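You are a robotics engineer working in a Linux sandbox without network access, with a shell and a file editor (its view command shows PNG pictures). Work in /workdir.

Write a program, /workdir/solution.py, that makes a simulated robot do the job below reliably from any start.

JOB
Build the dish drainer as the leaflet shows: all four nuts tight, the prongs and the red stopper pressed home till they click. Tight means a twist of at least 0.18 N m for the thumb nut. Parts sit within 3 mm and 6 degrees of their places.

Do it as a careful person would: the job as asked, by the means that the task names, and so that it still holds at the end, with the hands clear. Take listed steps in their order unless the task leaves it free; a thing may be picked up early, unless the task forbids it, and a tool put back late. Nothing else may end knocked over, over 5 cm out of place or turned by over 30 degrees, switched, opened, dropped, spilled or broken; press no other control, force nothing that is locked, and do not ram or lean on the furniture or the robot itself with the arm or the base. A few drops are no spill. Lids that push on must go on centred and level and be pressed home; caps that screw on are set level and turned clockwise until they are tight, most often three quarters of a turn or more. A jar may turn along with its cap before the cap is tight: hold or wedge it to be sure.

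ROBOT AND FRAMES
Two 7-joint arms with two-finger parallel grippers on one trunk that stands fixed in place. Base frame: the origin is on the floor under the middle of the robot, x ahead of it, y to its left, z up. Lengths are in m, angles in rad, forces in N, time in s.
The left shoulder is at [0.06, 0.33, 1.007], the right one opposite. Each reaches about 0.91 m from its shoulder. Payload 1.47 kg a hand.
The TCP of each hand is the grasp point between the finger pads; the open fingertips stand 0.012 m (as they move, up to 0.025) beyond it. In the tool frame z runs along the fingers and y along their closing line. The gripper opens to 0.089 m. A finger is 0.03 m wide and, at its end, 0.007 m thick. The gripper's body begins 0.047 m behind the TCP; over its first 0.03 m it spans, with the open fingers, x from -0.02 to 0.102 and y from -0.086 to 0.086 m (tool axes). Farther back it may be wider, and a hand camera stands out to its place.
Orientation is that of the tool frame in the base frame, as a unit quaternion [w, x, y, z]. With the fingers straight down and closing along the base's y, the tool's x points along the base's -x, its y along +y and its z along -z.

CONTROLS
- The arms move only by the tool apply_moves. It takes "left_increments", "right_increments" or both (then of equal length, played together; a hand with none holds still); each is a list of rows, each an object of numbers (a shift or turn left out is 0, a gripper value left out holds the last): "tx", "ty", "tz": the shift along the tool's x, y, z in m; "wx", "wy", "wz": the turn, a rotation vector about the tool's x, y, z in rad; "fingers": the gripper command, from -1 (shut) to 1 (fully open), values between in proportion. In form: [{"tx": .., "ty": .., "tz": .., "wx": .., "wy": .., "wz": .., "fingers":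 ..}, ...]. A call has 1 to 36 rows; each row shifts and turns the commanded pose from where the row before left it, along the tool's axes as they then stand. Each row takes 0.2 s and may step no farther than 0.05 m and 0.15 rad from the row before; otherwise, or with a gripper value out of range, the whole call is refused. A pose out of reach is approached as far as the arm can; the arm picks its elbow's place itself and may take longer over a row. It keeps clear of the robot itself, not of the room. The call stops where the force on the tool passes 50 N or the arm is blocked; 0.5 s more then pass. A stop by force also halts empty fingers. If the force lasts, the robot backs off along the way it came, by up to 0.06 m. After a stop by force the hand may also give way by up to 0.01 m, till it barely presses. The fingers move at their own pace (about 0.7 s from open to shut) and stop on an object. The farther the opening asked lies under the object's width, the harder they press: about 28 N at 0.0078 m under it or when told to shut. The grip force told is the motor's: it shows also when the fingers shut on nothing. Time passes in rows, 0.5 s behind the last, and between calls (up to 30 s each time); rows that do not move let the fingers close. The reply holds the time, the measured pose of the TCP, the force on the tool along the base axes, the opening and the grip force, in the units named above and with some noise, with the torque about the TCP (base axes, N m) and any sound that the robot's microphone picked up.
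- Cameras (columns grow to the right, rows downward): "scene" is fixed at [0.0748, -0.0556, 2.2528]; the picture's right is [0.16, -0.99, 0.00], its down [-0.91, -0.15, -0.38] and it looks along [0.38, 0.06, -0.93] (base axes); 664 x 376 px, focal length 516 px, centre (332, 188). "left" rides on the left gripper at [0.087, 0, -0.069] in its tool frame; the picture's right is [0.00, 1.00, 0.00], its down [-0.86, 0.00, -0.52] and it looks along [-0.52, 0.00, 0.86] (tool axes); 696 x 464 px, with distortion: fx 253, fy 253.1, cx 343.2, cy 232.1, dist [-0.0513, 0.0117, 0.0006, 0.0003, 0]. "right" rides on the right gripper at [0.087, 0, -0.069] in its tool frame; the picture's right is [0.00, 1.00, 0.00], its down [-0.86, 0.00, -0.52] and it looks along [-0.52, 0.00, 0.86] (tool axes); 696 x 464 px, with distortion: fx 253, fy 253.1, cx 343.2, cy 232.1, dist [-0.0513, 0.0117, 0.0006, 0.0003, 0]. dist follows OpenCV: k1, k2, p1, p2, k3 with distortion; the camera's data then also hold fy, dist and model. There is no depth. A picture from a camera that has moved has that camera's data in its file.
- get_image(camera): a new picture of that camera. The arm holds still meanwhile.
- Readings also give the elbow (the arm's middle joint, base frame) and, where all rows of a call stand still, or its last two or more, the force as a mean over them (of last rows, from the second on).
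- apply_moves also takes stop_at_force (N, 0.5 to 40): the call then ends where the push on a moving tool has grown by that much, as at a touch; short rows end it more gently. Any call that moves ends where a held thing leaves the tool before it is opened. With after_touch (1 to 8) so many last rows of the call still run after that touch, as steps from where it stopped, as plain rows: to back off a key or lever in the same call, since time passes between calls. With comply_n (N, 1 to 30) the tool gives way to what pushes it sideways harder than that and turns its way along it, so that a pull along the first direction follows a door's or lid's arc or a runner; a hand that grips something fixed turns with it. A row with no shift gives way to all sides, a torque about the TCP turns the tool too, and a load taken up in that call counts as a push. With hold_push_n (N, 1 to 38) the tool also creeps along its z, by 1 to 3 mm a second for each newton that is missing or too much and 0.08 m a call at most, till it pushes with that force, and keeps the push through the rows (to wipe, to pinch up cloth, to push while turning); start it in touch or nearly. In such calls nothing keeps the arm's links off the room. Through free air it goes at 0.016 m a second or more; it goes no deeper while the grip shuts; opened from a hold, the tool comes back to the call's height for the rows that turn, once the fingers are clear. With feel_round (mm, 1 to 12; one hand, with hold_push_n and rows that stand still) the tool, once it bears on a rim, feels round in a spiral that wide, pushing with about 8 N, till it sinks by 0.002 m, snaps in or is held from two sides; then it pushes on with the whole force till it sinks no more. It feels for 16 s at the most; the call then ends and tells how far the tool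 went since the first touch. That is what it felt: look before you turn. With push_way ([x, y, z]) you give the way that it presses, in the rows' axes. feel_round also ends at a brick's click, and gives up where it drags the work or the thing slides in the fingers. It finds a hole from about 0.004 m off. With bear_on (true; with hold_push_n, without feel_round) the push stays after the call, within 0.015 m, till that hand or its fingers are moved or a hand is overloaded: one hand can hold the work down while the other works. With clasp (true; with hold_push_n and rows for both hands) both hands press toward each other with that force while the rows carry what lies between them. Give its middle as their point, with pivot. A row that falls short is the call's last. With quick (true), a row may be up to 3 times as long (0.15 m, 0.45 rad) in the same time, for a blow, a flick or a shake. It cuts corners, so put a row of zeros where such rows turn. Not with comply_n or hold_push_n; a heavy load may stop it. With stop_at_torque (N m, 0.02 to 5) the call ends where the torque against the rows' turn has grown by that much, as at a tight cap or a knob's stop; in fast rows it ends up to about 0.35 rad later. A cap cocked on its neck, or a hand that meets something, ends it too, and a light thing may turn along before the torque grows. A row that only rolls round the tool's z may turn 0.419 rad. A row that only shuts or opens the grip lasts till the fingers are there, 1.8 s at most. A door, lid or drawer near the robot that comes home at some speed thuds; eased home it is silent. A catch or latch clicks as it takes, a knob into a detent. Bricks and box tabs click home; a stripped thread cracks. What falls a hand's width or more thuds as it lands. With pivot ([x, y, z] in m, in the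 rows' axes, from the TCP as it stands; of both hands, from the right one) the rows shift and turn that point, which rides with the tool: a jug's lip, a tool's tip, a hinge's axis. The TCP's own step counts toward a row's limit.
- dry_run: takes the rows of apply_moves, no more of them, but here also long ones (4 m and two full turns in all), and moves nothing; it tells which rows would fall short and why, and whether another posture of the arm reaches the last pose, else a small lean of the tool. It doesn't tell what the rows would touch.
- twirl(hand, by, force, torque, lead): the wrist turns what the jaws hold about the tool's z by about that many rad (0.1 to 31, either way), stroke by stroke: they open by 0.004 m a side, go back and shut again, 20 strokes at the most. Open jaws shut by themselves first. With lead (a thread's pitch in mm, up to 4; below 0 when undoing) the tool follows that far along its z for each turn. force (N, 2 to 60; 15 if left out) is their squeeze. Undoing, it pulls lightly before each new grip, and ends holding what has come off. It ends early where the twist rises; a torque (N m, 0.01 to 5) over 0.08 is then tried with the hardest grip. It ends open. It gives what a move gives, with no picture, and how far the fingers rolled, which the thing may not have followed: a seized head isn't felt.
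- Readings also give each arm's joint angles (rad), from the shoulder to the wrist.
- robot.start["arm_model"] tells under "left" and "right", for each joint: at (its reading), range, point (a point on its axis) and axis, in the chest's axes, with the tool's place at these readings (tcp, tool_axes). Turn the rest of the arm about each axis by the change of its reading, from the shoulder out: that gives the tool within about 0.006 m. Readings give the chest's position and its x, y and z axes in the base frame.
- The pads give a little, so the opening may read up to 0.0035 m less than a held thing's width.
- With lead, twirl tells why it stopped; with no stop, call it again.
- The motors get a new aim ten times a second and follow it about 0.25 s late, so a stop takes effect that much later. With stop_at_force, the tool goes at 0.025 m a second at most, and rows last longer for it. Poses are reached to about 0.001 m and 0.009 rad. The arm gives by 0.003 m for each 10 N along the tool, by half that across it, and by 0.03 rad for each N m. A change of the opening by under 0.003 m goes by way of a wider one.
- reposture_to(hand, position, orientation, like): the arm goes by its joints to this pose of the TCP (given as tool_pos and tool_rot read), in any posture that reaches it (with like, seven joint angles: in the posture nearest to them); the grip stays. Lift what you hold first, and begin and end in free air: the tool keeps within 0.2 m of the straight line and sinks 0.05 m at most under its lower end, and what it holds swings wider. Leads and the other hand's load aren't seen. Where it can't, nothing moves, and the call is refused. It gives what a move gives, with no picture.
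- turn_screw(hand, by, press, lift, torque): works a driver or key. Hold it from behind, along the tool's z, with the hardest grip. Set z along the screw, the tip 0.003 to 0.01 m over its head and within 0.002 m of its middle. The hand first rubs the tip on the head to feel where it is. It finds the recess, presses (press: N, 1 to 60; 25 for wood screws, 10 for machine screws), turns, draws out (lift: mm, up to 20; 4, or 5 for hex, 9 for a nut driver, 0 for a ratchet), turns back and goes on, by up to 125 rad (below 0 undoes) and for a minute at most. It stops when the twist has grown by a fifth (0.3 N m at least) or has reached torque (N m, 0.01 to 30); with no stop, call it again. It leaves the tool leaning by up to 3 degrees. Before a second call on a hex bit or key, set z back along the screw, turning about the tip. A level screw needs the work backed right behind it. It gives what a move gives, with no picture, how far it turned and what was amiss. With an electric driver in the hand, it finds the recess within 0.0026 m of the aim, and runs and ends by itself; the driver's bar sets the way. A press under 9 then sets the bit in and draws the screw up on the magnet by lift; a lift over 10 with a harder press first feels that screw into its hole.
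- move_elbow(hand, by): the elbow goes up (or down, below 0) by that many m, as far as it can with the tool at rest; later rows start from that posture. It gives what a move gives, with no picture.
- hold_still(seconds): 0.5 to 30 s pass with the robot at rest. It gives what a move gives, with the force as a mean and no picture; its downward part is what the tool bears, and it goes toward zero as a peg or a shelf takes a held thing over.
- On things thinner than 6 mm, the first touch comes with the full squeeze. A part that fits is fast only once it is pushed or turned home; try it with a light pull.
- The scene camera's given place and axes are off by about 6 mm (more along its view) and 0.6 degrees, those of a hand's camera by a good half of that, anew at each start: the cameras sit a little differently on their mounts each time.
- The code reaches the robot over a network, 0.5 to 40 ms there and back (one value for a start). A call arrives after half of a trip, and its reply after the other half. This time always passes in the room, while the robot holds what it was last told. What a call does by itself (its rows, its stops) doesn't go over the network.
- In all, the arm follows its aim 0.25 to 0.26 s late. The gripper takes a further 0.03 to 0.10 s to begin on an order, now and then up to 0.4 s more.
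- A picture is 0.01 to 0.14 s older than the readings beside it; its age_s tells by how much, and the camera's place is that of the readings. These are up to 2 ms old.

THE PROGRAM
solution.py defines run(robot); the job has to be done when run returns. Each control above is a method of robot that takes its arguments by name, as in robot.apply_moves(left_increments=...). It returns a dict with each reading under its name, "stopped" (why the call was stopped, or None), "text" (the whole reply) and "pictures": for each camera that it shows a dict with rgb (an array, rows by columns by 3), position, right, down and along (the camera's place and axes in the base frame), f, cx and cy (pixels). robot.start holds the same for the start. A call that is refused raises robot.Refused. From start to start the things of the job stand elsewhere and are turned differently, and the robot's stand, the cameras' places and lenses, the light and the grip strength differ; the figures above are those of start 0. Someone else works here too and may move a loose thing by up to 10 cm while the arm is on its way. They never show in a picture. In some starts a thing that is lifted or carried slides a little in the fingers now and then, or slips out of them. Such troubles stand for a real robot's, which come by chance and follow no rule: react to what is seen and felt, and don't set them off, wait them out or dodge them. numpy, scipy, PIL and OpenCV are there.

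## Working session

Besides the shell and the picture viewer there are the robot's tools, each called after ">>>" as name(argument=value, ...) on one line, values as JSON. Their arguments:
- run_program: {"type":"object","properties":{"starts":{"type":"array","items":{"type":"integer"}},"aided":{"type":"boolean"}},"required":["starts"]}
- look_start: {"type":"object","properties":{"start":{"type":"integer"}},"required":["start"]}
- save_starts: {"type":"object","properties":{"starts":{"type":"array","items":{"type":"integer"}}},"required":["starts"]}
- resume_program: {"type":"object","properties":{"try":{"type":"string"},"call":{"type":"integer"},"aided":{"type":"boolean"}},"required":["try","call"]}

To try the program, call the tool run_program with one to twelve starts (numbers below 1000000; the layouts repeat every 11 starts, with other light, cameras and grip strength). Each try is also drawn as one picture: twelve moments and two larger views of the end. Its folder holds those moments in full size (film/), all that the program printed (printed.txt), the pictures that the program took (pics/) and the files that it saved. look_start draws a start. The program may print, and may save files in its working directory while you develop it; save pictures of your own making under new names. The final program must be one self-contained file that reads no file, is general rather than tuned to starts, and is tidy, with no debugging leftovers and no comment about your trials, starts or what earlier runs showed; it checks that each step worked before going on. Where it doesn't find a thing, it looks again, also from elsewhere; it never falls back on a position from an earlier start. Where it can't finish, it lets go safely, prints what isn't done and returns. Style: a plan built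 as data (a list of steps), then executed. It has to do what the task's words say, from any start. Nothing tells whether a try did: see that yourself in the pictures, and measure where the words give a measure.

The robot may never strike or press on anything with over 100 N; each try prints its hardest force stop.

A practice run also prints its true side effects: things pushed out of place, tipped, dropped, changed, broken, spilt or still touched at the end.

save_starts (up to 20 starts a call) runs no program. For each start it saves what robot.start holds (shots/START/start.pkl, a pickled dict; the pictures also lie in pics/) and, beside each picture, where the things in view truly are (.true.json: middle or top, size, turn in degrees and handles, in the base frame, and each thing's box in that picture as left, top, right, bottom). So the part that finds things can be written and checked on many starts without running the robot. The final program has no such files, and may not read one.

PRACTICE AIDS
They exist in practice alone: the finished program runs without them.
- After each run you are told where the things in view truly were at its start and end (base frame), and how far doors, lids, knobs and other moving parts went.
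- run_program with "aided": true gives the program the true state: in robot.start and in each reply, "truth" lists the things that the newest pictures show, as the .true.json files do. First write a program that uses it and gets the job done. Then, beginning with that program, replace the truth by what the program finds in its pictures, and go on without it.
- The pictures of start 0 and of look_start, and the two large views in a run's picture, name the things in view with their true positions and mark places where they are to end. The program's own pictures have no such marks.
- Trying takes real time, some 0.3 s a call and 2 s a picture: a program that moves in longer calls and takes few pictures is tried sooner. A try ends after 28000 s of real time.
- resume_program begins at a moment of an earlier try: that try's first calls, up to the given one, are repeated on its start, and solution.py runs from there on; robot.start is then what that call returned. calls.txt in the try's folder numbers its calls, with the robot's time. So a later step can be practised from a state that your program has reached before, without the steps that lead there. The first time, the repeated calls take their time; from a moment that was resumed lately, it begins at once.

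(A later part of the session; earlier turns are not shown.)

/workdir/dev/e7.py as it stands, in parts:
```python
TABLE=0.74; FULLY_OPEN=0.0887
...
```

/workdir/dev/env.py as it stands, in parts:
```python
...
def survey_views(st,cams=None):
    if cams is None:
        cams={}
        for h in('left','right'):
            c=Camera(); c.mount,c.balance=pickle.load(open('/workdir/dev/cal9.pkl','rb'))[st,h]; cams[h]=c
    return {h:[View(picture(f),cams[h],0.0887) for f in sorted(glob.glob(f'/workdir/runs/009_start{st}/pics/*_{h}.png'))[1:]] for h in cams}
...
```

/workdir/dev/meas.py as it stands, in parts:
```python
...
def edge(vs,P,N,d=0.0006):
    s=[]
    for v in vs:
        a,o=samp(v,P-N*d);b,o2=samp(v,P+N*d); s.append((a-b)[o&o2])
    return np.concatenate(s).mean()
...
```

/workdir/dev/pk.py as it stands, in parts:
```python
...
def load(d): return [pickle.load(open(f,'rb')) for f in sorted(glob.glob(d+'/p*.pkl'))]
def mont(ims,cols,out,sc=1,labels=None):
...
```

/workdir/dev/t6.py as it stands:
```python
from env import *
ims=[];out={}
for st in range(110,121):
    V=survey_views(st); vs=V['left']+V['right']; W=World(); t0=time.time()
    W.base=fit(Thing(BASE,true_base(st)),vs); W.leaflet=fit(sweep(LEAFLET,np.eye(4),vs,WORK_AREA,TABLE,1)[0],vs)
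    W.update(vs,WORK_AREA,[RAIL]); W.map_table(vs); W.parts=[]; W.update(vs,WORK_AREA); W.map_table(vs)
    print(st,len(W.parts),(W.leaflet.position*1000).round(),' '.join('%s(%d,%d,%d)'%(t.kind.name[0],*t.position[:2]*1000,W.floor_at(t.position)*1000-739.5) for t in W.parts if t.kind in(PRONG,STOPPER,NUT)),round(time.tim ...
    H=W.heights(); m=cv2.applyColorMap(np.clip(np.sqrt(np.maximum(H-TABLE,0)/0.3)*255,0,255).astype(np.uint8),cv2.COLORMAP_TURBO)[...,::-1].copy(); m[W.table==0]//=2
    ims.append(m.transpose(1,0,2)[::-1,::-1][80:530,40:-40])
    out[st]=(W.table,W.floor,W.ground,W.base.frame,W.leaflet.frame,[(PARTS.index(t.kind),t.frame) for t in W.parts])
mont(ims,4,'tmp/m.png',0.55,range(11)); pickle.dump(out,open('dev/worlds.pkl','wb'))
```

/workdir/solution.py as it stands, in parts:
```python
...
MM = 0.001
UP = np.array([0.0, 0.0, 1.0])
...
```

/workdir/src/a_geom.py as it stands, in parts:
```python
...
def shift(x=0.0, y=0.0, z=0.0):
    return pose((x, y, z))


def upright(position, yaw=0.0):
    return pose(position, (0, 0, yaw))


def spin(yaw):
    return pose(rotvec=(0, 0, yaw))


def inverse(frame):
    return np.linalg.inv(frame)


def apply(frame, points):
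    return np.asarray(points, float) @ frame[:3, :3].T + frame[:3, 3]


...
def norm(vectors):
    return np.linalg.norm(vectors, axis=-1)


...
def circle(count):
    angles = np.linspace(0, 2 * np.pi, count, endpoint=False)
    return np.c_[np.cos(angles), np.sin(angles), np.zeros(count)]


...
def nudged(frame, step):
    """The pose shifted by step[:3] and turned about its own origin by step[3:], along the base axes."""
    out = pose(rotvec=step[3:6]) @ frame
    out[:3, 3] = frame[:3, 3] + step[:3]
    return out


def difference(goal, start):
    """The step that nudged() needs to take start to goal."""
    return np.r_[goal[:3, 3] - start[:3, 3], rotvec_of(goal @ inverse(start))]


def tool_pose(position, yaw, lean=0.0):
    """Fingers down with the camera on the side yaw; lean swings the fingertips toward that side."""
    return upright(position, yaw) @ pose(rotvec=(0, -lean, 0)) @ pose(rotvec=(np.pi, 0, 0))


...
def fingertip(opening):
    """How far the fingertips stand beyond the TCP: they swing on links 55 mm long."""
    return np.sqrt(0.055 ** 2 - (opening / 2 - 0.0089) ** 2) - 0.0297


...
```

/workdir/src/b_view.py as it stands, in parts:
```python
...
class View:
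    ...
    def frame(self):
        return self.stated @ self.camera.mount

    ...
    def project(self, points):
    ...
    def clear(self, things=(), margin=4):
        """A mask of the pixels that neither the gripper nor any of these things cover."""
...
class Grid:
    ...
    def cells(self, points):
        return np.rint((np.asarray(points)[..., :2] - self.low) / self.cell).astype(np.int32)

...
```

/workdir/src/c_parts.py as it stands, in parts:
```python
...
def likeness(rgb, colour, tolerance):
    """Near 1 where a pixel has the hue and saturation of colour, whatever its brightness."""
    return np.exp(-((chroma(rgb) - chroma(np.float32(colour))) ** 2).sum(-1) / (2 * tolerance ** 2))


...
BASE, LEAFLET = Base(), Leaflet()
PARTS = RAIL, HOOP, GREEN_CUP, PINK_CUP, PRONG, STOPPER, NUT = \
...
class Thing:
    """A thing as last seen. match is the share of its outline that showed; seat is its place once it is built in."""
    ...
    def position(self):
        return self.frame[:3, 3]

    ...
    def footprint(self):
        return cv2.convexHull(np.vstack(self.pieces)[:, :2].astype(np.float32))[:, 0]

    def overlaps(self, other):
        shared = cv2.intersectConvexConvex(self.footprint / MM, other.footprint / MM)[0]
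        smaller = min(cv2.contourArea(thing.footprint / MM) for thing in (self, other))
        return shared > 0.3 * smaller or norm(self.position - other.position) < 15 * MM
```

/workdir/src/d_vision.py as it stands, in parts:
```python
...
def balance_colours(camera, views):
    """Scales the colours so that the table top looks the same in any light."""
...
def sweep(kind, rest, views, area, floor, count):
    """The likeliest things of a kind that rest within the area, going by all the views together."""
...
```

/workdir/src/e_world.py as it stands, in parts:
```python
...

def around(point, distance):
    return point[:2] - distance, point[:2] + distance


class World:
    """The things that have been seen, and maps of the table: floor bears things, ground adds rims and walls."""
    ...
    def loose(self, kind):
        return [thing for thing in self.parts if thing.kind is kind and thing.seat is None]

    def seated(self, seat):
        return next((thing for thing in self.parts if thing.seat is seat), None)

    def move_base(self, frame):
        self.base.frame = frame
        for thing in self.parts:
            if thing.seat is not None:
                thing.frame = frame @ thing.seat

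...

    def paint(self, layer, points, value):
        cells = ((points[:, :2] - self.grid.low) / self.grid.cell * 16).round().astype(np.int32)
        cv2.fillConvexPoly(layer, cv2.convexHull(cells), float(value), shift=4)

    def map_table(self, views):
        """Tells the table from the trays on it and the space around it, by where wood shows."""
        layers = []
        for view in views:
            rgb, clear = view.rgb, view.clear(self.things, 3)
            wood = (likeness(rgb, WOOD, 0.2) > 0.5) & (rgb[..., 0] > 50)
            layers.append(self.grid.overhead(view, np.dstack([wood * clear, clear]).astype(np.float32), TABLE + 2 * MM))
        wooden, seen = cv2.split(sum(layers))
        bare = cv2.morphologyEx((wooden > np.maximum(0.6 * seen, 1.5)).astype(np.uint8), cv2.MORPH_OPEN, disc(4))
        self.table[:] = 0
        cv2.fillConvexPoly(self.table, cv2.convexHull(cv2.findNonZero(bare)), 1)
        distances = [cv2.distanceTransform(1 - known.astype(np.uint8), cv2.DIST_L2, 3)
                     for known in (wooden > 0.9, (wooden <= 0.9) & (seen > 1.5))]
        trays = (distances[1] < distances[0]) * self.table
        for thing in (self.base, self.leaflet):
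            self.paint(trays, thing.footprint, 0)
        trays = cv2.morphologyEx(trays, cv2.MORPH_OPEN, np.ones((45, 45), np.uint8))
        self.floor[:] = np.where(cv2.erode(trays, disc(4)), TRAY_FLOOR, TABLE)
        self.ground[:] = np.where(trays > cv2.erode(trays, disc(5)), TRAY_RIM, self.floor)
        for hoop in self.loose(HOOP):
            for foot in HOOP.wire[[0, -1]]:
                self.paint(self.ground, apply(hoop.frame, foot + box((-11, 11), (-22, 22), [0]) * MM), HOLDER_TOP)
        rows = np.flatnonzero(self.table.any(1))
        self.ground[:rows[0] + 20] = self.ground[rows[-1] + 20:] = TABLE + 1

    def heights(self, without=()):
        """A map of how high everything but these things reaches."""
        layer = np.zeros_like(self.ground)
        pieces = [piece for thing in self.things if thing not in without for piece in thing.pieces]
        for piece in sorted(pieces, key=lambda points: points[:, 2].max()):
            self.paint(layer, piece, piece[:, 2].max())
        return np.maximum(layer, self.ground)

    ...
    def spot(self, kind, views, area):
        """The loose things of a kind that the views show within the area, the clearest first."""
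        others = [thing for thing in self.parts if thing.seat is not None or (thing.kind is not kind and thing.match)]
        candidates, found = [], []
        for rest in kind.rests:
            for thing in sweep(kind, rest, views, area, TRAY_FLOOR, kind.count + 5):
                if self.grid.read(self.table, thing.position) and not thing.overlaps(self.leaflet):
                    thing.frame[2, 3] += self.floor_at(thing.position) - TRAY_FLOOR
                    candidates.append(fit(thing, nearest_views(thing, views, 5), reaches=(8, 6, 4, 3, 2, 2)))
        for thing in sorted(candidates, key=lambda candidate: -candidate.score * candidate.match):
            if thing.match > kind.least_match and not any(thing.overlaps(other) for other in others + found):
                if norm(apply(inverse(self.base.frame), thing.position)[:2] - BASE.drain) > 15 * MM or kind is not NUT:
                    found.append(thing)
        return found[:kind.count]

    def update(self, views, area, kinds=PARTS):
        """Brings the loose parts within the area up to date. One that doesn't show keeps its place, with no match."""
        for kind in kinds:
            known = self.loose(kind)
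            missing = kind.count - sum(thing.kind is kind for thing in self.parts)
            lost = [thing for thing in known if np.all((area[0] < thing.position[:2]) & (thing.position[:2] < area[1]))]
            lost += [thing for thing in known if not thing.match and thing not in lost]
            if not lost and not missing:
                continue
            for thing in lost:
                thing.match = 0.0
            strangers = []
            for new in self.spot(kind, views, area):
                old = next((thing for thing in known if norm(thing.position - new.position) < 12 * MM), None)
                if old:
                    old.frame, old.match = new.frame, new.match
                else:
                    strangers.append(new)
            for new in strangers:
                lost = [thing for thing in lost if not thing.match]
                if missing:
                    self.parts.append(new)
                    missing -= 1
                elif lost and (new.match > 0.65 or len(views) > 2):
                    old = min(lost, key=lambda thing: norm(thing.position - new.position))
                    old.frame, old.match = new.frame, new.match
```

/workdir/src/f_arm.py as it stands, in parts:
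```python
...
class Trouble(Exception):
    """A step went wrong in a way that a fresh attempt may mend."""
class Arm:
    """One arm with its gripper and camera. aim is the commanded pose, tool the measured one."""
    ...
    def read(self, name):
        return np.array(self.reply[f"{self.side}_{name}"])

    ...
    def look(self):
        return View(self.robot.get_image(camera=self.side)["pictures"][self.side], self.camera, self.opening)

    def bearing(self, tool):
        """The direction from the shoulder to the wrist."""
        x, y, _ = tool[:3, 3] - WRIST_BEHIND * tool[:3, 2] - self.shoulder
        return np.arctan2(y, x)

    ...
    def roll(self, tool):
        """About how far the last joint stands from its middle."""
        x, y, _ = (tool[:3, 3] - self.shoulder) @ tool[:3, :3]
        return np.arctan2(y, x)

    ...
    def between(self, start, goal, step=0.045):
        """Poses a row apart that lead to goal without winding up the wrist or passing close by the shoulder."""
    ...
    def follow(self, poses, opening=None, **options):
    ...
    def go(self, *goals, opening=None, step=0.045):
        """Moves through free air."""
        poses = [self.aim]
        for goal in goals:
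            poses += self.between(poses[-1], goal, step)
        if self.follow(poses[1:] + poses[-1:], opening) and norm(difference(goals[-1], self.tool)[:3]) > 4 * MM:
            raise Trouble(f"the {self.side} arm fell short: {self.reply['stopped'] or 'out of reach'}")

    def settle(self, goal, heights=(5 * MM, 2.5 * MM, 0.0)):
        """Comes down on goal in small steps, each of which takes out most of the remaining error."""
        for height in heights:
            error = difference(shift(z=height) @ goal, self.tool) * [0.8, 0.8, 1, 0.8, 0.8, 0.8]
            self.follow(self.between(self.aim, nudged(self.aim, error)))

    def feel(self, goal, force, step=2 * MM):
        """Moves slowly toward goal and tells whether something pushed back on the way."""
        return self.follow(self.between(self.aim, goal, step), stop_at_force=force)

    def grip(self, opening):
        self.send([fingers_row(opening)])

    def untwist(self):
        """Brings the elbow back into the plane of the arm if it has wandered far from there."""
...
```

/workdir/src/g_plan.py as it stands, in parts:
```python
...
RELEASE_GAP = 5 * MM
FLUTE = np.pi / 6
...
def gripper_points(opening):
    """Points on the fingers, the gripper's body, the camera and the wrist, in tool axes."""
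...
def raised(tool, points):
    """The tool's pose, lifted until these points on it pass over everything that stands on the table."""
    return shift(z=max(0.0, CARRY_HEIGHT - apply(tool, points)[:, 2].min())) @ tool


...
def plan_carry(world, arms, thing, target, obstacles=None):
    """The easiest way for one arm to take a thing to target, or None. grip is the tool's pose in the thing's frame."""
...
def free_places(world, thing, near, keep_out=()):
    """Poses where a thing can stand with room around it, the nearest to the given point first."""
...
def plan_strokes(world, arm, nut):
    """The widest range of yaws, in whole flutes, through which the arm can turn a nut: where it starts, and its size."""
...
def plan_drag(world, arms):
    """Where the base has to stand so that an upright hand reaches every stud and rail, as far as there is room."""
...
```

View /workdir/tmp/m.png

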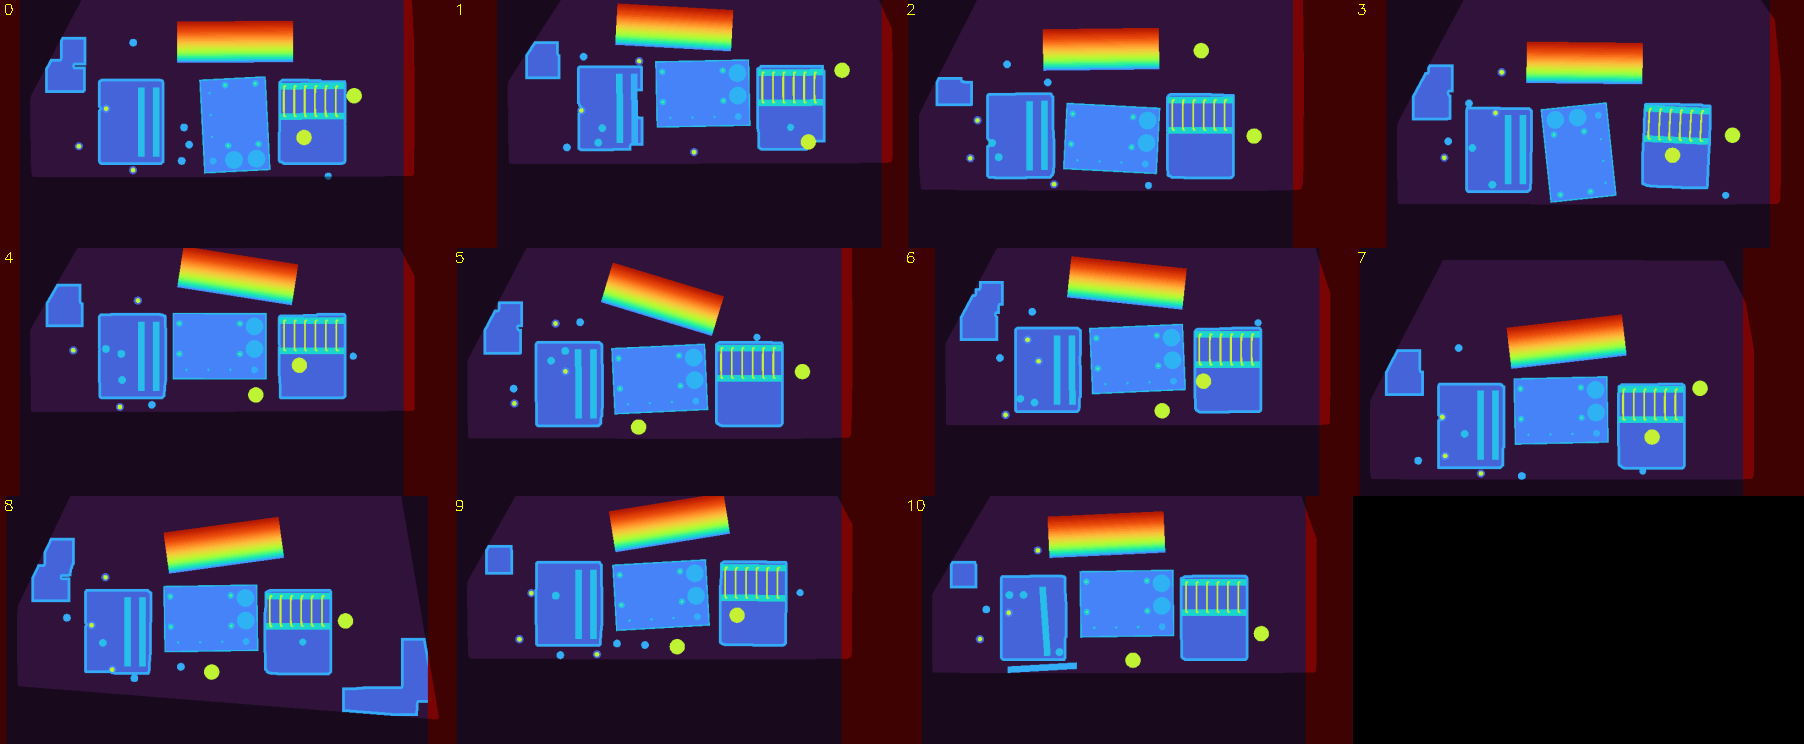

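```bash
cd /workdir && python - <<'E'
s=open('src/e_world.py').read()
a=s.index('        bare = cv2.morph'); b=s.index('        self.floor[:] = ')
s=s[:a]+'''        bare = patches(wooden > np.maximum(0.7 * seen, 1.5), 9)
        middle = self.grid.cells(self.base.position)
        corners = np.vstack([patch for patch in bare if norm(patch - middle).min() * self.grid.cell < 0.4])
        self.table[:] = 0
        cv2.fillConvexPoly(self.table, cv2.boxPoints(cv2.minAreaRect(corners)).round().astype(np.int32), 1)
        distances = [cv2.distanceTransform(1 - known.astype(np.uint8), cv2.DIST_L2, 3)
                     for known in (wooden > 0.9, (wooden <= 0.9) & (seen > 1.5))]
        covered, trays = (distances[1] < distances[0]) * self.table, np.zeros_like(self.table)
        for thing in (self.base, self.leaflet):
            self.paint(covered, 1.05 * thing.footprint - 0.05 * thing.footprint.mean(0), 0)
        for patch in patches(covered, 45):
            if not self.behind_leaflet(self.grid.points(patch.mean(0), TABLE)):
                cv2.fillConvexPoly(trays, cv2.convexHull(patch), 1)
'''+s[b:]
s=s.replace('''def around(''','''def patches(mask, width):
    """The outlines of the patches in a mask that are at least so many cells wide."""
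    mask = cv2.morphologyEx(mask.astype(np.uint8), cv2.MORPH_OPEN, np.ones((width, width), np.uint8))
    return [outline[:, 0] for outline in cv2.findContours(mask, cv2.RETR_EXTERNAL, cv2.CHAIN_APPROX_NONE)[0]]


def around(''')
s=s.replace('''    def paint(''','''    def behind_leaflet(self, point):
        x, y, _ = apply(inverse(self.leaflet.frame), point)
        return x > 0 and abs(y) < LEAFLET.half_width

    def paint(''')
s=s.replace("if self.grid.read(self.table, thing.position) and not thing.overlaps(self.leaflet):","if self.grid.read(self.table, thing.footprint).any() and not self.behind_leaflet(thing.position):")
s=s.replace("likeness(rgb, WOOD, 0.2)","likeness(rgb, WOOD, 0.16)")
open('src/e_world.py','w').write(s)
s=open('src/c_parts.py').read()
s=s.replace('''    def overlaps(''','''    def adopt(self, sighting):
        """Takes the pose of a new sighting, without swapping ends."""
        swapped = self.kind.period == np.pi and self.frame[:3, 0] @ sighting.frame[:3, 0] < 0
        self.frame, self.match = sighting.frame @ spin(np.pi * swapped), sighting.match

    def overlaps(''')
open('src/c_parts.py','w').write(s)
s=open('src/e_world.py').read()
s=s.replace("old.frame, old.match = new.frame, new.match\n                else","old.adopt(new)\n                else")
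s=s.replace('''                    old = min(lost, key=lambda thing: norm(thing.position - new.position))
                    old.frame, old.match = new.frame, new.match''','''                    min(lost, key=lambda thing: norm(thing.position - new.position)).adopt(new)''')
open('src/e_world.py','w').write(s)
s=open('src/f_arm.py').read()
s=s.replace('''    def grip(self''','''    def twist(self, angle, step=0.4, **options):
        """Rolls the tool clockwise about its own axis and tells whether that was stopped."""
        count = int(abs(angle) / step) + 1
        return self.follow([self.aim @ spin(angle * (row + 1) / count) for row in range(count)], **options)

    def grip(self''')
open('src/f_arm.py','w').write(s)
E
cat > src/h_job.py <<'E'
# ---------------------------------------------------------------------------- the work

SURVEY = [(0.38, 0.36, 0.0, 0.35), (0.52, 0.34, 1.5, 0.45), (0.64, 0.33, 0.0, 0.5), (0.55, 0.22, -1.5, 0.2)]
SIDES = [(-1.5, 0.1), (-0.5, 0.6), (0.5, 0.2), (1.5, 0.4)]
PECKS = np.vstack([np.zeros((2, 3)), 1.5 * MM * circle(6), 3 * MM * circle(10)])
TOUCH_FORCE, PRESS_FORCES = 4, (14, 26)
SEATING_TORQUE, TIGHT_TORQUES = 0.1, (0.25, 0.3)


class Builder:
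    """Carries out the steps. load is the thing in hand, and hold its pose in the tool's frame."""

    def __init__(self, robot):
        self.arms = [Arm(robot, "left"), Arm(robot, "right")]
        self.world = World()
        self.busy, self.load, self.hold = None, None, None

    # ------------------------------------------------------------------------ moving

    def bulk(self, arm):
        """Points on the hand and on what it holds, in tool axes."""
        points = gripper_points(round(arm.opening, 2))
        return points if self.load is None else np.vstack([points, apply(self.hold, np.vstack(self.load.kind.pieces))])

    def rise(self, arm):
        top = raised(arm.aim, self.bulk(arm))
        if top[2, 3] > arm.aim[2, 3] + 3 * MM:
            arm.go(top)

    def travel(self, arm, goal, opening=None):
        """Goes up and across to above goal, round the leaflet if need be, once the other arm is out of the way."""
        if self.busy not in (arm, None):
            self.travel(self.busy, self.busy.rest)
        self.busy = arm
        points = self.bulk(arm) if opening is None else np.vstack([self.bulk(arm), gripper_points(opening)])
        start, end, obstacles = raised(arm.aim, points), raised(goal, points), self.world.obstacles([self.load])
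        for back in np.arange(0, 0.4, 0.05):
            limit = max(start[0, 3], end[0, 3]) - back
            stops = [start] + [shift(x=limit - tool[0, 3]) @ tool for tool in (start, end) if tool[0, 3] > limit] + [end]
            way = [tool for pair in zip(stops, stops[1:]) for tool in arm.between(*pair)]
            rooms = [self.world.room(obstacles, apply(tool, points)) for tool in way]
            if min(rooms) >= min(rooms[0], rooms[-1]):
                break
        arm.go(*stops, opening=opening)
        arm.untwist()

    def withdraw(self):
        if self.busy:
            self.travel(self.busy, self.busy.rest)
        self.busy = None

    # ------------------------------------------------------------------------ looking

    def look_over_table(self, arm):
        views = []
        for x, y, yaw, lean in SURVEY:
            self.travel(arm, tool_pose((x, y * arm.sign, TABLE + 0.33), yaw * arm.sign, lean), FULLY_OPEN)
            views.append(arm.look())
        return views

    def look_around(self, arm, point, distance=0.3):
        """Pictures of a point from several sides, each from as near as the arm can safely get."""
        obstacles, views = self.world.obstacles(), []
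        for turn, lean in SIDES:
            tool = tool_pose(point, arm.bearing(tool_pose(point, 0)) + turn * arm.sign, lean)
            tool = tool @ shift(*-apply(CAMERA_IN_TOOL, (0, -0.25 * distance, distance)))
            retreat = (arm.rest[:3, 3] - tool[:3, 3]) / 12
            for _ in range(12):
                if arm.reaches(tool) and self.world.room(obstacles, apply(tool, gripper_points(FULLY_OPEN))) == 5:
                    self.travel(arm, tool, FULLY_OPEN)
                    views.append(arm.look())
                    break
                tool = shift(*retreat) @ tool
        return views

    def find_base(self, views, cameras=()):
        """Searches the views for the base, and calibrates the given cameras on it."""
        options = []
        for thing in sweep(BASE, np.eye(4), views, WORK_AREA, TABLE, 4):
            for camera in cameras:
                camera.mount = np.eye(4)
            fit(thing, views, reaches=(8, 8, 6, 6, 4, 3, 2), cameras=cameras)
            options.append((thing, [camera.mount for camera in cameras]))
        base, mounts = max(options, key=lambda option: option[0].match, default=(None, []))
        if base is None or base.match < BASE.least_match:
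            raise Trouble("the base wasn't found")
        for camera, mount in zip(cameras, mounts):
            camera.mount = mount
        self.world.base = base
        self.world.move_base(base.frame)

    def check_base(self, view):
        """Follows the base if it has shifted a little, and tells whether it shows where it should."""
        world = self.world
        hidden_by = [thing for thing in world.parts if thing.seat is not None or thing is self.load]
        for spread, reaches in ((0.4, (4, 3, 2, 2)), (2, (16, 14, 12, 10, 8, 6, 4, 3, 2, 2))):
            base = fit(Thing(BASE, world.base.frame), [view], spread * BASE.spread, None, reaches, hidden_by)
            if base.match > BASE.least_match:
                world.move_base(base.frame)
                return True
        return False

    def check_load(self, arm, view):
        """Measures how the load sits in the fingers."""
        thing, tool = self.load, arm.tool
        if arm.opening < thing.kind.width - 3.5 * MM:
            raise Trouble(f"the {thing.kind.name} slipped out of the fingers")
        thing.frame = tool @ self.hold
        fit(thing, [view], np.array([1 * MM, 0.5 * MM, 0, 0.002, 0, 0.002]), tool, (4, 3, 2, 2))
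        self.hold = inverse(tool) @ thing.frame

    # ------------------------------------------------------------------------ taking and putting

    def pick_up(self, carry):
        """Comes down on a thing in two stages, making sure at each that it is still there, and grips it."""
        arm, thing, world = carry.arm, carry.thing, self.world
        planned, points = thing.position.copy(), gripper_points(carry.opening)
        self.travel(arm, thing.frame @ carry.grip, carry.opening)
        for stage in ("high", "low"):
            world.update([arm.look()], around(planned, 0.13))
            if not thing.match:
                world.parts.remove(thing)
                world.update(self.look_around(arm, planned), around(planned, 0.25))
            tool = thing.frame @ carry.grip
            if not thing.match or norm(thing.position - planned) > 8 * MM \
                    or not world.room(world.obstacles([thing]), apply(tool, points)):
                raise Trouble(f"the {thing.kind.name} isn't where it was")
            if stage == "high":
                over = np.vstack(thing.pieces)[:, 2].max() + 8 * MM - apply(tool, points)[:, 2].min()
                arm.go(shift(z=over) @ tool)
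        error = difference(tool, arm.tool)
        arm.go(nudged(arm.aim, np.r_[error[:2], -4 * MM, error[3:]]))
        if arm.feel(shift(z=tool[2, 3] - arm.tool[2, 3]) @ arm.aim, TOUCH_FORCE + 1, 4 * MM) \
                and arm.tool[2, 3] > tool[2, 3] + 3 * MM:
            raise Trouble(f"the fingers met something beside the {thing.kind.name}")
        arm.grip(0.0)
        if abs(arm.opening - thing.kind.width) > 3.5 * MM:
            arm.grip(carry.opening)
            raise Trouble(f"the fingers missed the {thing.kind.name}")
        self.load, self.hold = thing, inverse(arm.tool) @ thing.frame
        self.hold[1, 3] -= (self.hold @ carry.grip)[1, 3]
        arm.go(shift(z=25 * MM) @ arm.aim, step=10 * MM)

    def let_go(self, arm):
        self.load.frame = arm.tool @ self.hold
        arm.grip(self.load.kind.width + 2 * RELEASE_GAP)
        self.load = None
        self.rise(arm)

    def set_down(self, arm, place):
        tool = place @ inverse(self.hold)
        self.travel(arm, tool)
        self.check_load(arm, arm.look())
        tool = place @ inverse(self.hold)
        arm.go(shift(z=12 * MM) @ tool)
        arm.feel(shift(z=-8 * MM) @ tool, TOUCH_FORCE)
        self.let_go(arm)

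    def move_aside(self, thing, near, keep_out=(), onward=None):
        """Stands a thing on a free place; given onward, on one from which an arm can take it there."""
        world = self.world
        obstacles = world.obstacles([thing])
        for place in free_places(world, thing, near, keep_out)[:25]:
            carry = plan_carry(world, self.arms, thing, place, obstacles)
            if carry and (onward is None or plan_carry(world, self.arms, Thing(thing.kind, place), onward, obstacles)):
                self.pick_up(carry)
                self.set_down(carry.arm, carry.target)
                return
        raise Trouble(f"no hand can get at the {thing.kind.name}")

    def choose(self, kind, seat):
        """Plans to bring the handiest loose part of a kind to a seat; finds one or brings one nearer if need be."""
        world = self.world
        if not world.loose(kind):
            world.update([view for arm in self.arms for view in self.look_over_table(arm)], WORK_AREA)
        if not world.loose(kind):
            world.update([view for arm in self.arms for view in self.look_around(arm, world.base.position)], WORK_AREA)
        if not world.loose(kind):
            raise Trouble(f"no loose {kind.name} was found")
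        target = world.base.frame @ seat
        carries = [plan_carry(world, self.arms, thing, target) for thing in world.loose(kind)]
        if not any(carries):
            thing = min(world.loose(kind), key=lambda thing: norm(thing.position - target[:3, 3]))
            self.move_aside(thing, world.base.position - (0.2, 0, 0), onward=target)
            carries = [plan_carry(world, self.arms, thing, target)]
        if not any(carries):
            raise Trouble(f"no hand can bring a {kind.name} to its place")
        return min(filter(None, carries), key=lambda carry: carry.cost)

    def insert(self, arm, seat):
        """Lines the load up over its seat by sight and lowers it by touch; tries close by if it meets the edge."""
        kind, base = self.load.kind, self.world.base

        def goal(height):
            return base.frame @ shift(z=height) @ seat @ inverse(self.hold)

        def height():
            return (inverse(base.frame @ seat) @ arm.tool @ self.hold)[2, 3]

        def line_up():
            view = arm.look()
            self.check_load(arm, view)
            return self.check_base(view)

        self.travel(arm, goal(0))
        if not line_up():
            raise Trouble("the base isn't where it was")
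        arm.sounds = ""
        for number, offset in enumerate(PECKS):
            if number % 4 == 1 or number == 0:
                arm.go(goal(kind.entry + 11 * MM))
                line_up()
            arm.settle(shift(*offset) @ goal(kind.entry + 3 * MM))
            arm.feel(shift(z=-height() - 4 * MM) @ arm.aim, TOUCH_FORCE)
            for force in PRESS_FORCES:
                if height() < kind.entry - 2.5 * MM and (height() > kind.slack or kind.clicks and not arm.clicked):
                    arm.feel(shift(z=-height() - 10 * MM) @ arm.aim, force, 1.5 * MM)
            if arm.clicked if kind.clicks else height() < kind.slack:
                return
        raise Trouble(f"the {kind.name} wouldn't go into its place")

    # ------------------------------------------------------------------------ the steps

    def survey(self):
        """Looks the table over with both hands, calibrates their cameras on the base and finds the parts."""
        world, views = self.world, []
        cameras = [arm.camera for arm in self.arms]
        for arm in self.arms:
            inward = spin(-arm.sign * max(arm.sign * arm.bearing(arm.aim) + 0.1, 0))
            ahead = shift(*arm.shoulder) @ inward @ shift(*-arm.shoulder) @ arm.aim
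            arm.go(shift(z=arm.rest[2, 3] - ahead[2, 3]) @ ahead, arm.rest, opening=FULLY_OPEN)
        for arm in self.arms:
            views += self.look_over_table(arm)
            balance_colours(arm.camera, views[-len(SURVEY):])
        self.find_base(views, cameras)
        leaflets = [fit(thing, views) for thing in sweep(LEAFLET, np.eye(4), views, WORK_AREA, TABLE, 2)]
        world.leaflet = max(leaflets, key=lambda thing: thing.match, default=None)
        if world.leaflet is None or world.leaflet.match < LEAFLET.least_match:
            raise Trouble("the leaflet wasn't found")
        for arm in self.arms[::-1]:
            views += self.look_around(arm, world.base.position)
        fit(world.base, views, reaches=(4, 3, 3, 2, 2, 2), cameras=cameras)
        for kinds in ([RAIL], PARTS):
            world.parts = []
            world.update(views, WORK_AREA, kinds)
            world.map_table(views)

    def draw_near(self):
        """Slides the base nearer by its rim if its far studs are out of an upright hand's reach."""
        world = self.world
        goal = Thing(BASE, plan_drag(world, self.arms))
        if norm(goal.position - world.base.position) < 4 * MM:
            return
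        for thing in list(world.parts):
            if max(cv2.pointPolygonTest(goal.footprint, corner.tolist(), True) for corner in thing.footprint) > -0.02:
                self.move_aside(thing, thing.position, [goal])
        opening = 22 * MM
        arm, grip = plan_rim_grip(world, self.arms, goal.frame, opening)
        self.travel(arm, world.base.frame @ grip, opening)
        if not self.check_base(arm.look()):
            raise Trouble("the base isn't where it was")
        arm.go(shift(z=20 * MM) @ world.base.frame @ grip)
        if arm.feel(world.base.frame @ grip, TOUCH_FORCE + 1, 4 * MM):
            raise Trouble("the fingers met something beside the base's rim")
        arm.grip(0.0)
        arm.feel(shift(*goal.position - world.base.position) @ arm.aim, 15, 5 * MM)
        world.move_base(shift(*(arm.tool[:2, 3] - (world.base.frame @ grip)[:2, 3])) @ world.base.frame)
        arm.grip(opening)
        self.rise(arm)
        if not self.check_base(arm.look()) or norm(goal.position - world.base.position) > 8 * MM:
            raise Trouble("the base didn't follow the hand")

    def fit_part(self, kind, seat):
        """Brings a part to its seat."""
        world = self.world
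        carry = self.choose(kind, seat)
        turned_seat = inverse(world.base.frame) @ carry.target
        self.pick_up(carry)
        self.insert(carry.arm, turned_seat)
        carry.thing.seat = seat
        self.let_go(carry.arm)
        self.confirm(carry.thing, carry.arm.look())

    def confirm(self, thing, view):
        self.check_base(view)
        fit(Thing(thing.kind, thing.frame), [view], np.array([0.3 * MM, 0.3 * MM, 5 * MM, 0.02, 0.02, 0]))

    def tighten(self, seat):
        """Runs a nut down stroke by stroke until it bears each of the test torques."""
        world, opening = self.world, NUT.width + 2 * RELEASE_GAP
        nut = world.seated(seat)
        if nut is None:
            raise Trouble("there is no nut on the stud")
        arm = max(self.arms, key=lambda arm: plan_strokes(world, arm, nut)[1] + 0.6 * (arm is self.busy))
        start, stroke = plan_strokes(world, arm, nut)
        if not stroke:
            raise Trouble("no hand has room to turn the nut")
        grip = inverse(nut.frame) @ start
        self.travel(arm, start, opening)
        if not self.check_base(arm.look()):
            raise Trouble("the base isn't where it was")
        arm.go(shift(z=28 * MM) @ nut.frame @ grip)
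        arm.settle(nut.frame @ grip, np.array([22, 12, 6, 3, 0]) * MM)
        start, turned, tests = arm.aim, 0.0, None
        while tests != []:
            arm.grip(0.0)
            if abs(arm.opening - NUT.width) > 3.5 * MM or turned > 20 * np.pi:
                raise Trouble("the nut doesn't run down its stud")
            before = arm.roll(arm.tool)
            if tests is None:
                tests = list(TIGHT_TORQUES) if arm.twist(stroke, stop_at_torque=SEATING_TORQUE) else None
            else:
                tests = tests[1:] if arm.twist(min(stroke, 2 * FLUTE), 0.04, stop_at_torque=tests[0]) else None
            angle = before - arm.roll(arm.tool)
            turned += angle
            arm.grip(opening)
            if tests != []:
                arm.twist(-angle)
                arm.go(start)
        self.rise(arm)
        self.confirm(nut, arm.look())

    def recover(self):
        """Frees the busy hand after a trouble, and finds the base and what lies around the hand anew."""
        arm, world = self.busy, self.world
        if self.load:
            thing = self.load
            if arm.opening > thing.kind.width - 3.5 * MM:
                raise RuntimeError("still holding")
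            self.load = None
            world.parts.remove(thing)
            point = np.r_[arm.tool[:2, 3], TABLE]
            world.update(self.look_around(arm, point), around(point, 0.3))


Step = namedtuple("Step", "label action arguments")


def assembly_plan():
    """The leaflet's steps; a seat is a part's pose in the base's frame."""
    rails = BASE.studs.reshape(2, 2, 2).mean(1)
    rail_top = BASE.post_top + RAIL.height
    steps = [Step("finding the parts", Builder.survey, ()), Step("bringing the base within reach", Builder.draw_near, ())]

    def add(kind, places, height, yaw=0.0):
        for number, place in enumerate(places, 1):
            seat = upright((*place, height), yaw)
            steps.append(Step(f"fitting {kind.name} {number} of {len(places)}", Builder.fit_part, (kind, seat)))
            if kind is NUT:
                steps.append(Step(f"tightening nut {number} of {len(places)}", Builder.tighten, (seat,)))

    add(RAIL, rails, BASE.post_top)
    add(NUT, BASE.studs, rail_top)
    add(HOOP, [rails.mean(0) + (hole, 0) for hole in RAIL.holes], rail_top - HOOP.entry, np.pi / 2)
    add(STOPPER, [BASE.drain], BASE.drain_top - STOPPER.entry)
    add(GREEN_CUP, BASE.rings[:1], BASE.floor)
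    add(PINK_CUP, BASE.rings[1:], BASE.floor)
    add(PRONG, BASE.pegs, BASE.floor)
    return steps


def run(robot):
    builder = Builder(robot)
    for step in assembly_plan():
        for _ in range(4):
            try:
                step.action(builder, *step.arguments)
                break
            except Trouble as trouble:
                print(f"{step.label}: {trouble}")
                builder.recover()
        else:
            print(f"Not done: {step.label}")
E
cat >> src/g_plan.py <<'E'
def plan_rim_grip(world, arms, goal, opening):
    """An arm, and a grip on the base's near rim in the base's frame, that can slide the base to goal."""
    obstacles, options = world.obstacles(), []
    out = min(circle(4), key=lambda side: world.base.frame[0, :3] @ side)
    for offset in np.arange(-0.09, 0.1, 0.015):
        point = out * (np.r_[BASE.half, 0] - 1.5 * MM) + offset * np.cross(UP, out) + (11 * MM + fingertip(0.004)) * UP
        for side in (-1, 1):
            grip = tool_pose(point, np.arctan2(out[1], out[0]) + side * np.pi / 2)
            room = world.room(obstacles, apply(world.base.frame @ grip, gripper_points(opening)))
            options += [(10 * abs(offset) - room, arm, grip) for arm in arms if room
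                        and all(arm.reaches(shift(z=0.11) @ frame @ grip) for frame in (world.base.frame, goal))]
    if not options:
        raise Trouble("no hand can get at the base's rim")
    return min(options, key=lambda option: option[0])[1:]


E
python dev/t6.py | cut -c1-150 | sed -n '3p;8p;11p'; cat > dev/t7.py <<'E'
from env import *
class R: start=pickle.load(open('/workdir/shots/0/start.pkl','rb'))
def builder(st):
    B=Builder(R); W=B.world; d=pickle.load(open('/workdir/dev/worlds.pkl','rb'))[st]
    W.table,W.floor,W.ground=d[:3]; W.base=Thing(BASE,d[3]); W.leaflet=Thing(LEAFLET,d[4]); W.parts=[Thing(PARTS[k],f) for k,f in d[5]]
    for t in W.parts: t.match=1
    return B
def simulate(B):
    W=B.world; out=[]
    def pick(c): B.load=c.thing
    def down(a,p): out.append('[%s %s>%d,%d]'%(a.side[0],B.load.kind.name[:2],*p[:2,3]*1000)); B.load.frame=p; B.load=None
    B.pick_up=pick; B.set_down=down
    goal=Thing(BASE,plan_drag(W,B.arms)); d=norm(goal.position-W.base.position); out.append('drag%d'%(d*1000))
    if d>0.004:
        class Stop(Exception): pass
        def tr(a,*k): out.append(a.side[0]); raise Stop
        B.travel=tr
        try: B.draw_near()
        except Stop: pass
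        except Trouble as e: out.append('FAIL '+str(e))
        W.move_base(goal.frame)
    for s in assembly_plan()[2:]:
        try:
            if s.action is Builder.fit_part:
                c=B.choose(*s.arguments); c.thing.seat=s.arguments[1]; W.move_base(W.base.frame)
                out.append('%s%s%.0f'%(c.thing.kind.name[0],c.arm.side[0].upper(),c.cost)+('/%.0f'%(10*np.arcsin(c.grip[2,0])) if abs(c.grip[2,0])>.01 else ''))
            elif s.action is Builder.tighten and W.seated(*s.arguments): out.append('t'+''.join('%d'%round(plan_strokes(W,a,W.seated(*s.arguments))[1]/FLUTE) for a in B.arms))
        except Trouble as e: out.append('FAIL '+str(e))
    return out
if __name__=='__main__':
  for st in range(110,121):
    t0=time.time(); print(st%11,*simulate(builder(st)),'%ds'%(time.time()-t0))
E
python dev/t7.py
```

```text
112 18 [785.  94. 740.] p(601,544,0) p(463,570,0) p(368,266,0) s(364,-77,0) n(467,467,4) n(804,436,0) n(739,289,0) n(518,491,4) 19
117 18 [625.  34. 740.] p(424,494,4) p(282,483,4) p(218,353,0) s(227,-234,0) n(675,434,0) n(363,412,4) n(265,581,0) n(209,204,0) 29
120 16 [824.  72. 740.] p(841,325,0) p(614,430,4) s(862,-239,0) n(679,376,4) n(471,246,4) n(678,428,4) 22Traceback (most recent call last):
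  File "/workdir/dev/t7.py", line 32, in <module>
    t0=time.time(); print(st%11,*simulate(builder(st)),'%ds'%(time.time()-t0))
                                 ~~~~~~~~^^^^^^^^^^^^^
  File "/workdir/dev/t7.py", line 25, in simulate
    c=B.choose(*s.arguments); c.thing.seat=s.arguments[1]; W.move_base(W.base.frame)
  File "/workdir/src/h_job.py", line 175, in choose
    world.update([view for arm in self.arms for view in self.look_over_table(arm)], WORK_AREA)
                                                        ~~~~~~~~~~~~~~~~~~~~^^^^^
  File "/workdir/src/h_job.py", line 57, in look_over_table
    self.travel(arm, tool_pose((x, y * arm.sign, TABLE + 0.33), yaw * arm.sign, lean), FULLY_OPEN)
    ~~~~~~~~~~~^^^^^^^^^^^^^^^^^^^^^^^^^^^^^^^^^^^^^^^^^^^^^^^^^^^^^^^^^^^^^^^^^^^^^^^^^^^^^^^^^^^
  File "/workdir/dev/t7.py", line 16, in tr
    def tr(a,*k): out.append(a.side[0]); raise Stop
                                         ^^^^^^^^^^
simulate.<locals>.Stop
```

View /workdir/tmp/m.png

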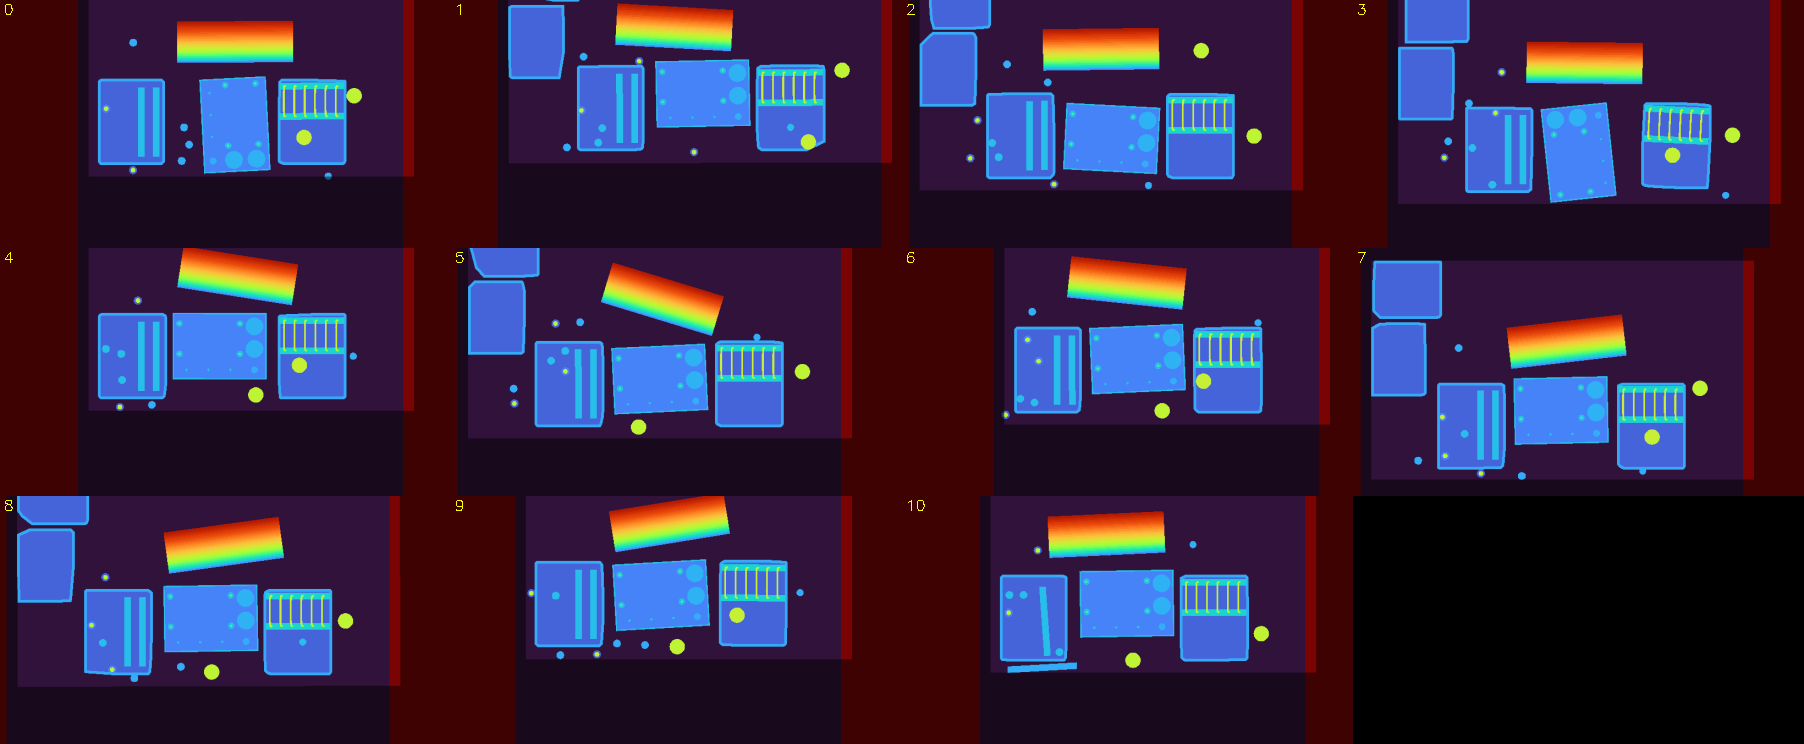

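```bash
cd /workdir && sed -i 's/self.grid.cell < 0.4\])/self.grid.cell < 0.58])/' src/e_world.py && python dev/t6.py | cut -c1-7 | tr '\n' ' '; python dev/t7.py
```

```text
110 18  111 18  112 18  113 18  114 18  115 18  116 18  117 18  118 18  119 18  120 18  0 drag10 l rL1/2 FAIL no hand can get at the rail nR1/2 t09 nR0 t99 nL1/3 t00 nL2/6 t99 hR1/2 hR0 hR0 hR0 hR0 hR0 sR0 gR0 pR0 pL0 pL0 pL0/2 3s
1 drag75 [r pr>550,-339] l rL2/4 rL10 nL0/2 t90 nL2/6 t09 nL1 t99 nL2/4 t09 hR0/2 hR0 hR0 hR0 hR0 hR1 sR0 gR1/4 pR0 pL0 pR0 pL1/4 3s
2 drag0 rL0 rL3 nL1 t90 nL1/3 t99 nL1/3 t93 nL2/6 t99 hR1/3 hR1/2 hR0 hR0 hR0 hR0 sR0 gR0 pR2/6 pL0 pL0 pL0 4s
3 drag0 rL0 rL5 nL0 t99 nL1 t99 nL1 t99 nL1/4 t99 hR0 hR0 hR0 hR0 hR0 hR0 sR0 gR0 pR0 pL0 pL0 pL1/2 4s
4 drag60 [r gr>550,-319] l rL1/2 rL3 nL0 t90 nL1/3 t09 nL1 t90 nL1 t99 hR1/4 hR1/3 hR1/2 hR1/2 hR1/2 hR0 sR0 gR0 pR0 pL0 pL0 pL1/4 4s
5 drag0 rL1/2 rL3 nL0 t90 nL1/2 t99 nL1/-2 t90 nL1/2 t99 hR1/3 hR1/2 hR1/2 hR0 hR0 hR0 sR9 gR0 pL0 pL0 pL0 pL0/2 5s
6 drag40 [r pi>510,-339] l rL1/2 rL10 nL0 t90 nL1/3 t09 nL1 t99 nL2/3 t99 hR0/2 hR0 hR0 hR0 hR0 hR0 sR3/2 gR0 pR0 pL0 pL0 pL0 5s
7 drag0 rL0 rL5 nL0 t90 nL0 t99 nL0 t92 nR0 t99 hR0 hR0 hR0 hR0 hR0 hR0 FAIL no hand can get at the stopper gR0 pR0 pL0 pL0 pL1/-4 7s
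8 drag0 rL0 rL5 nL0 t90 nL1/2 t09 nL0 t90 nL3 t99 hL1/3 hR1/3 hR1/2 hR1/2 hR1 hR0 sR0 gR0 pR0 pL0 pL0 pL0/2 6s
9 drag80 [r gr>550,-279] [l nu>550,420] [l nu>610,420] l rL0 rL3 nL0 t90 nL1/2 t09 nL0 t90 nL1 t99 hR1/4 hR1/3 hR1/2 hR1/2 hR1/2 hR1/2 sR0 gR0 pR0 pL0 pL0 pL0 2s
10 drag35 l rL1/2 rL12/-2 nL0 t90 nL1/3 t09 nL1/-4 t99 nL4/6 t99 hR1/3 hR1/2 hR1/2 hR1 hR0 hR0 sR3/6 gR0 pR0 pL0 pL0 pL1/4 6s
```

```bash
cd /workdir && cat > dev/t8.py <<'E'
from t7 import *
V=survey_views(117); W=builder(117).world
ims=[]
for name,vs,line in (('left tray, right rim',V['left'],lambda s,t,z:np.stack([0.35+t,0.235+s,z+0*s],-1)),('right tray front',V['right'],lambda s,t,z:np.stack([0.215+s,-0.215+t*0.8,z+0*s],-1))):
    s,t=np.meshgrid(np.arange(0,0.08,0.0002),np.arange(0,0.04,0.002))
    for z in (0.742,0.752,0.756):
        rows=[]
        for v in vs:
            uv=v.project(line(s,t,z)).astype(np.float32); rows.append(cv2.remap(np.clip(v.rgb*1.2*v.clear()[...,None],0,255).astype(np.uint8),uv,None,cv2.INTER_CUBIC))
        g=W.grid.read(W.heights(),line(s,t,z)); rows.append(np.repeat(np.clip((g-0.74)*15000,0,255).astype(np.uint8)[...,None],3,2))
        m=np.vstack(rows); m[::4,::50]=(0,255,255); ims.append(m)
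mont(ims,3,'tmp/m.png',1,[742,752,756]*2)
E
python dev/t8.py
```

```text
(no output)
```

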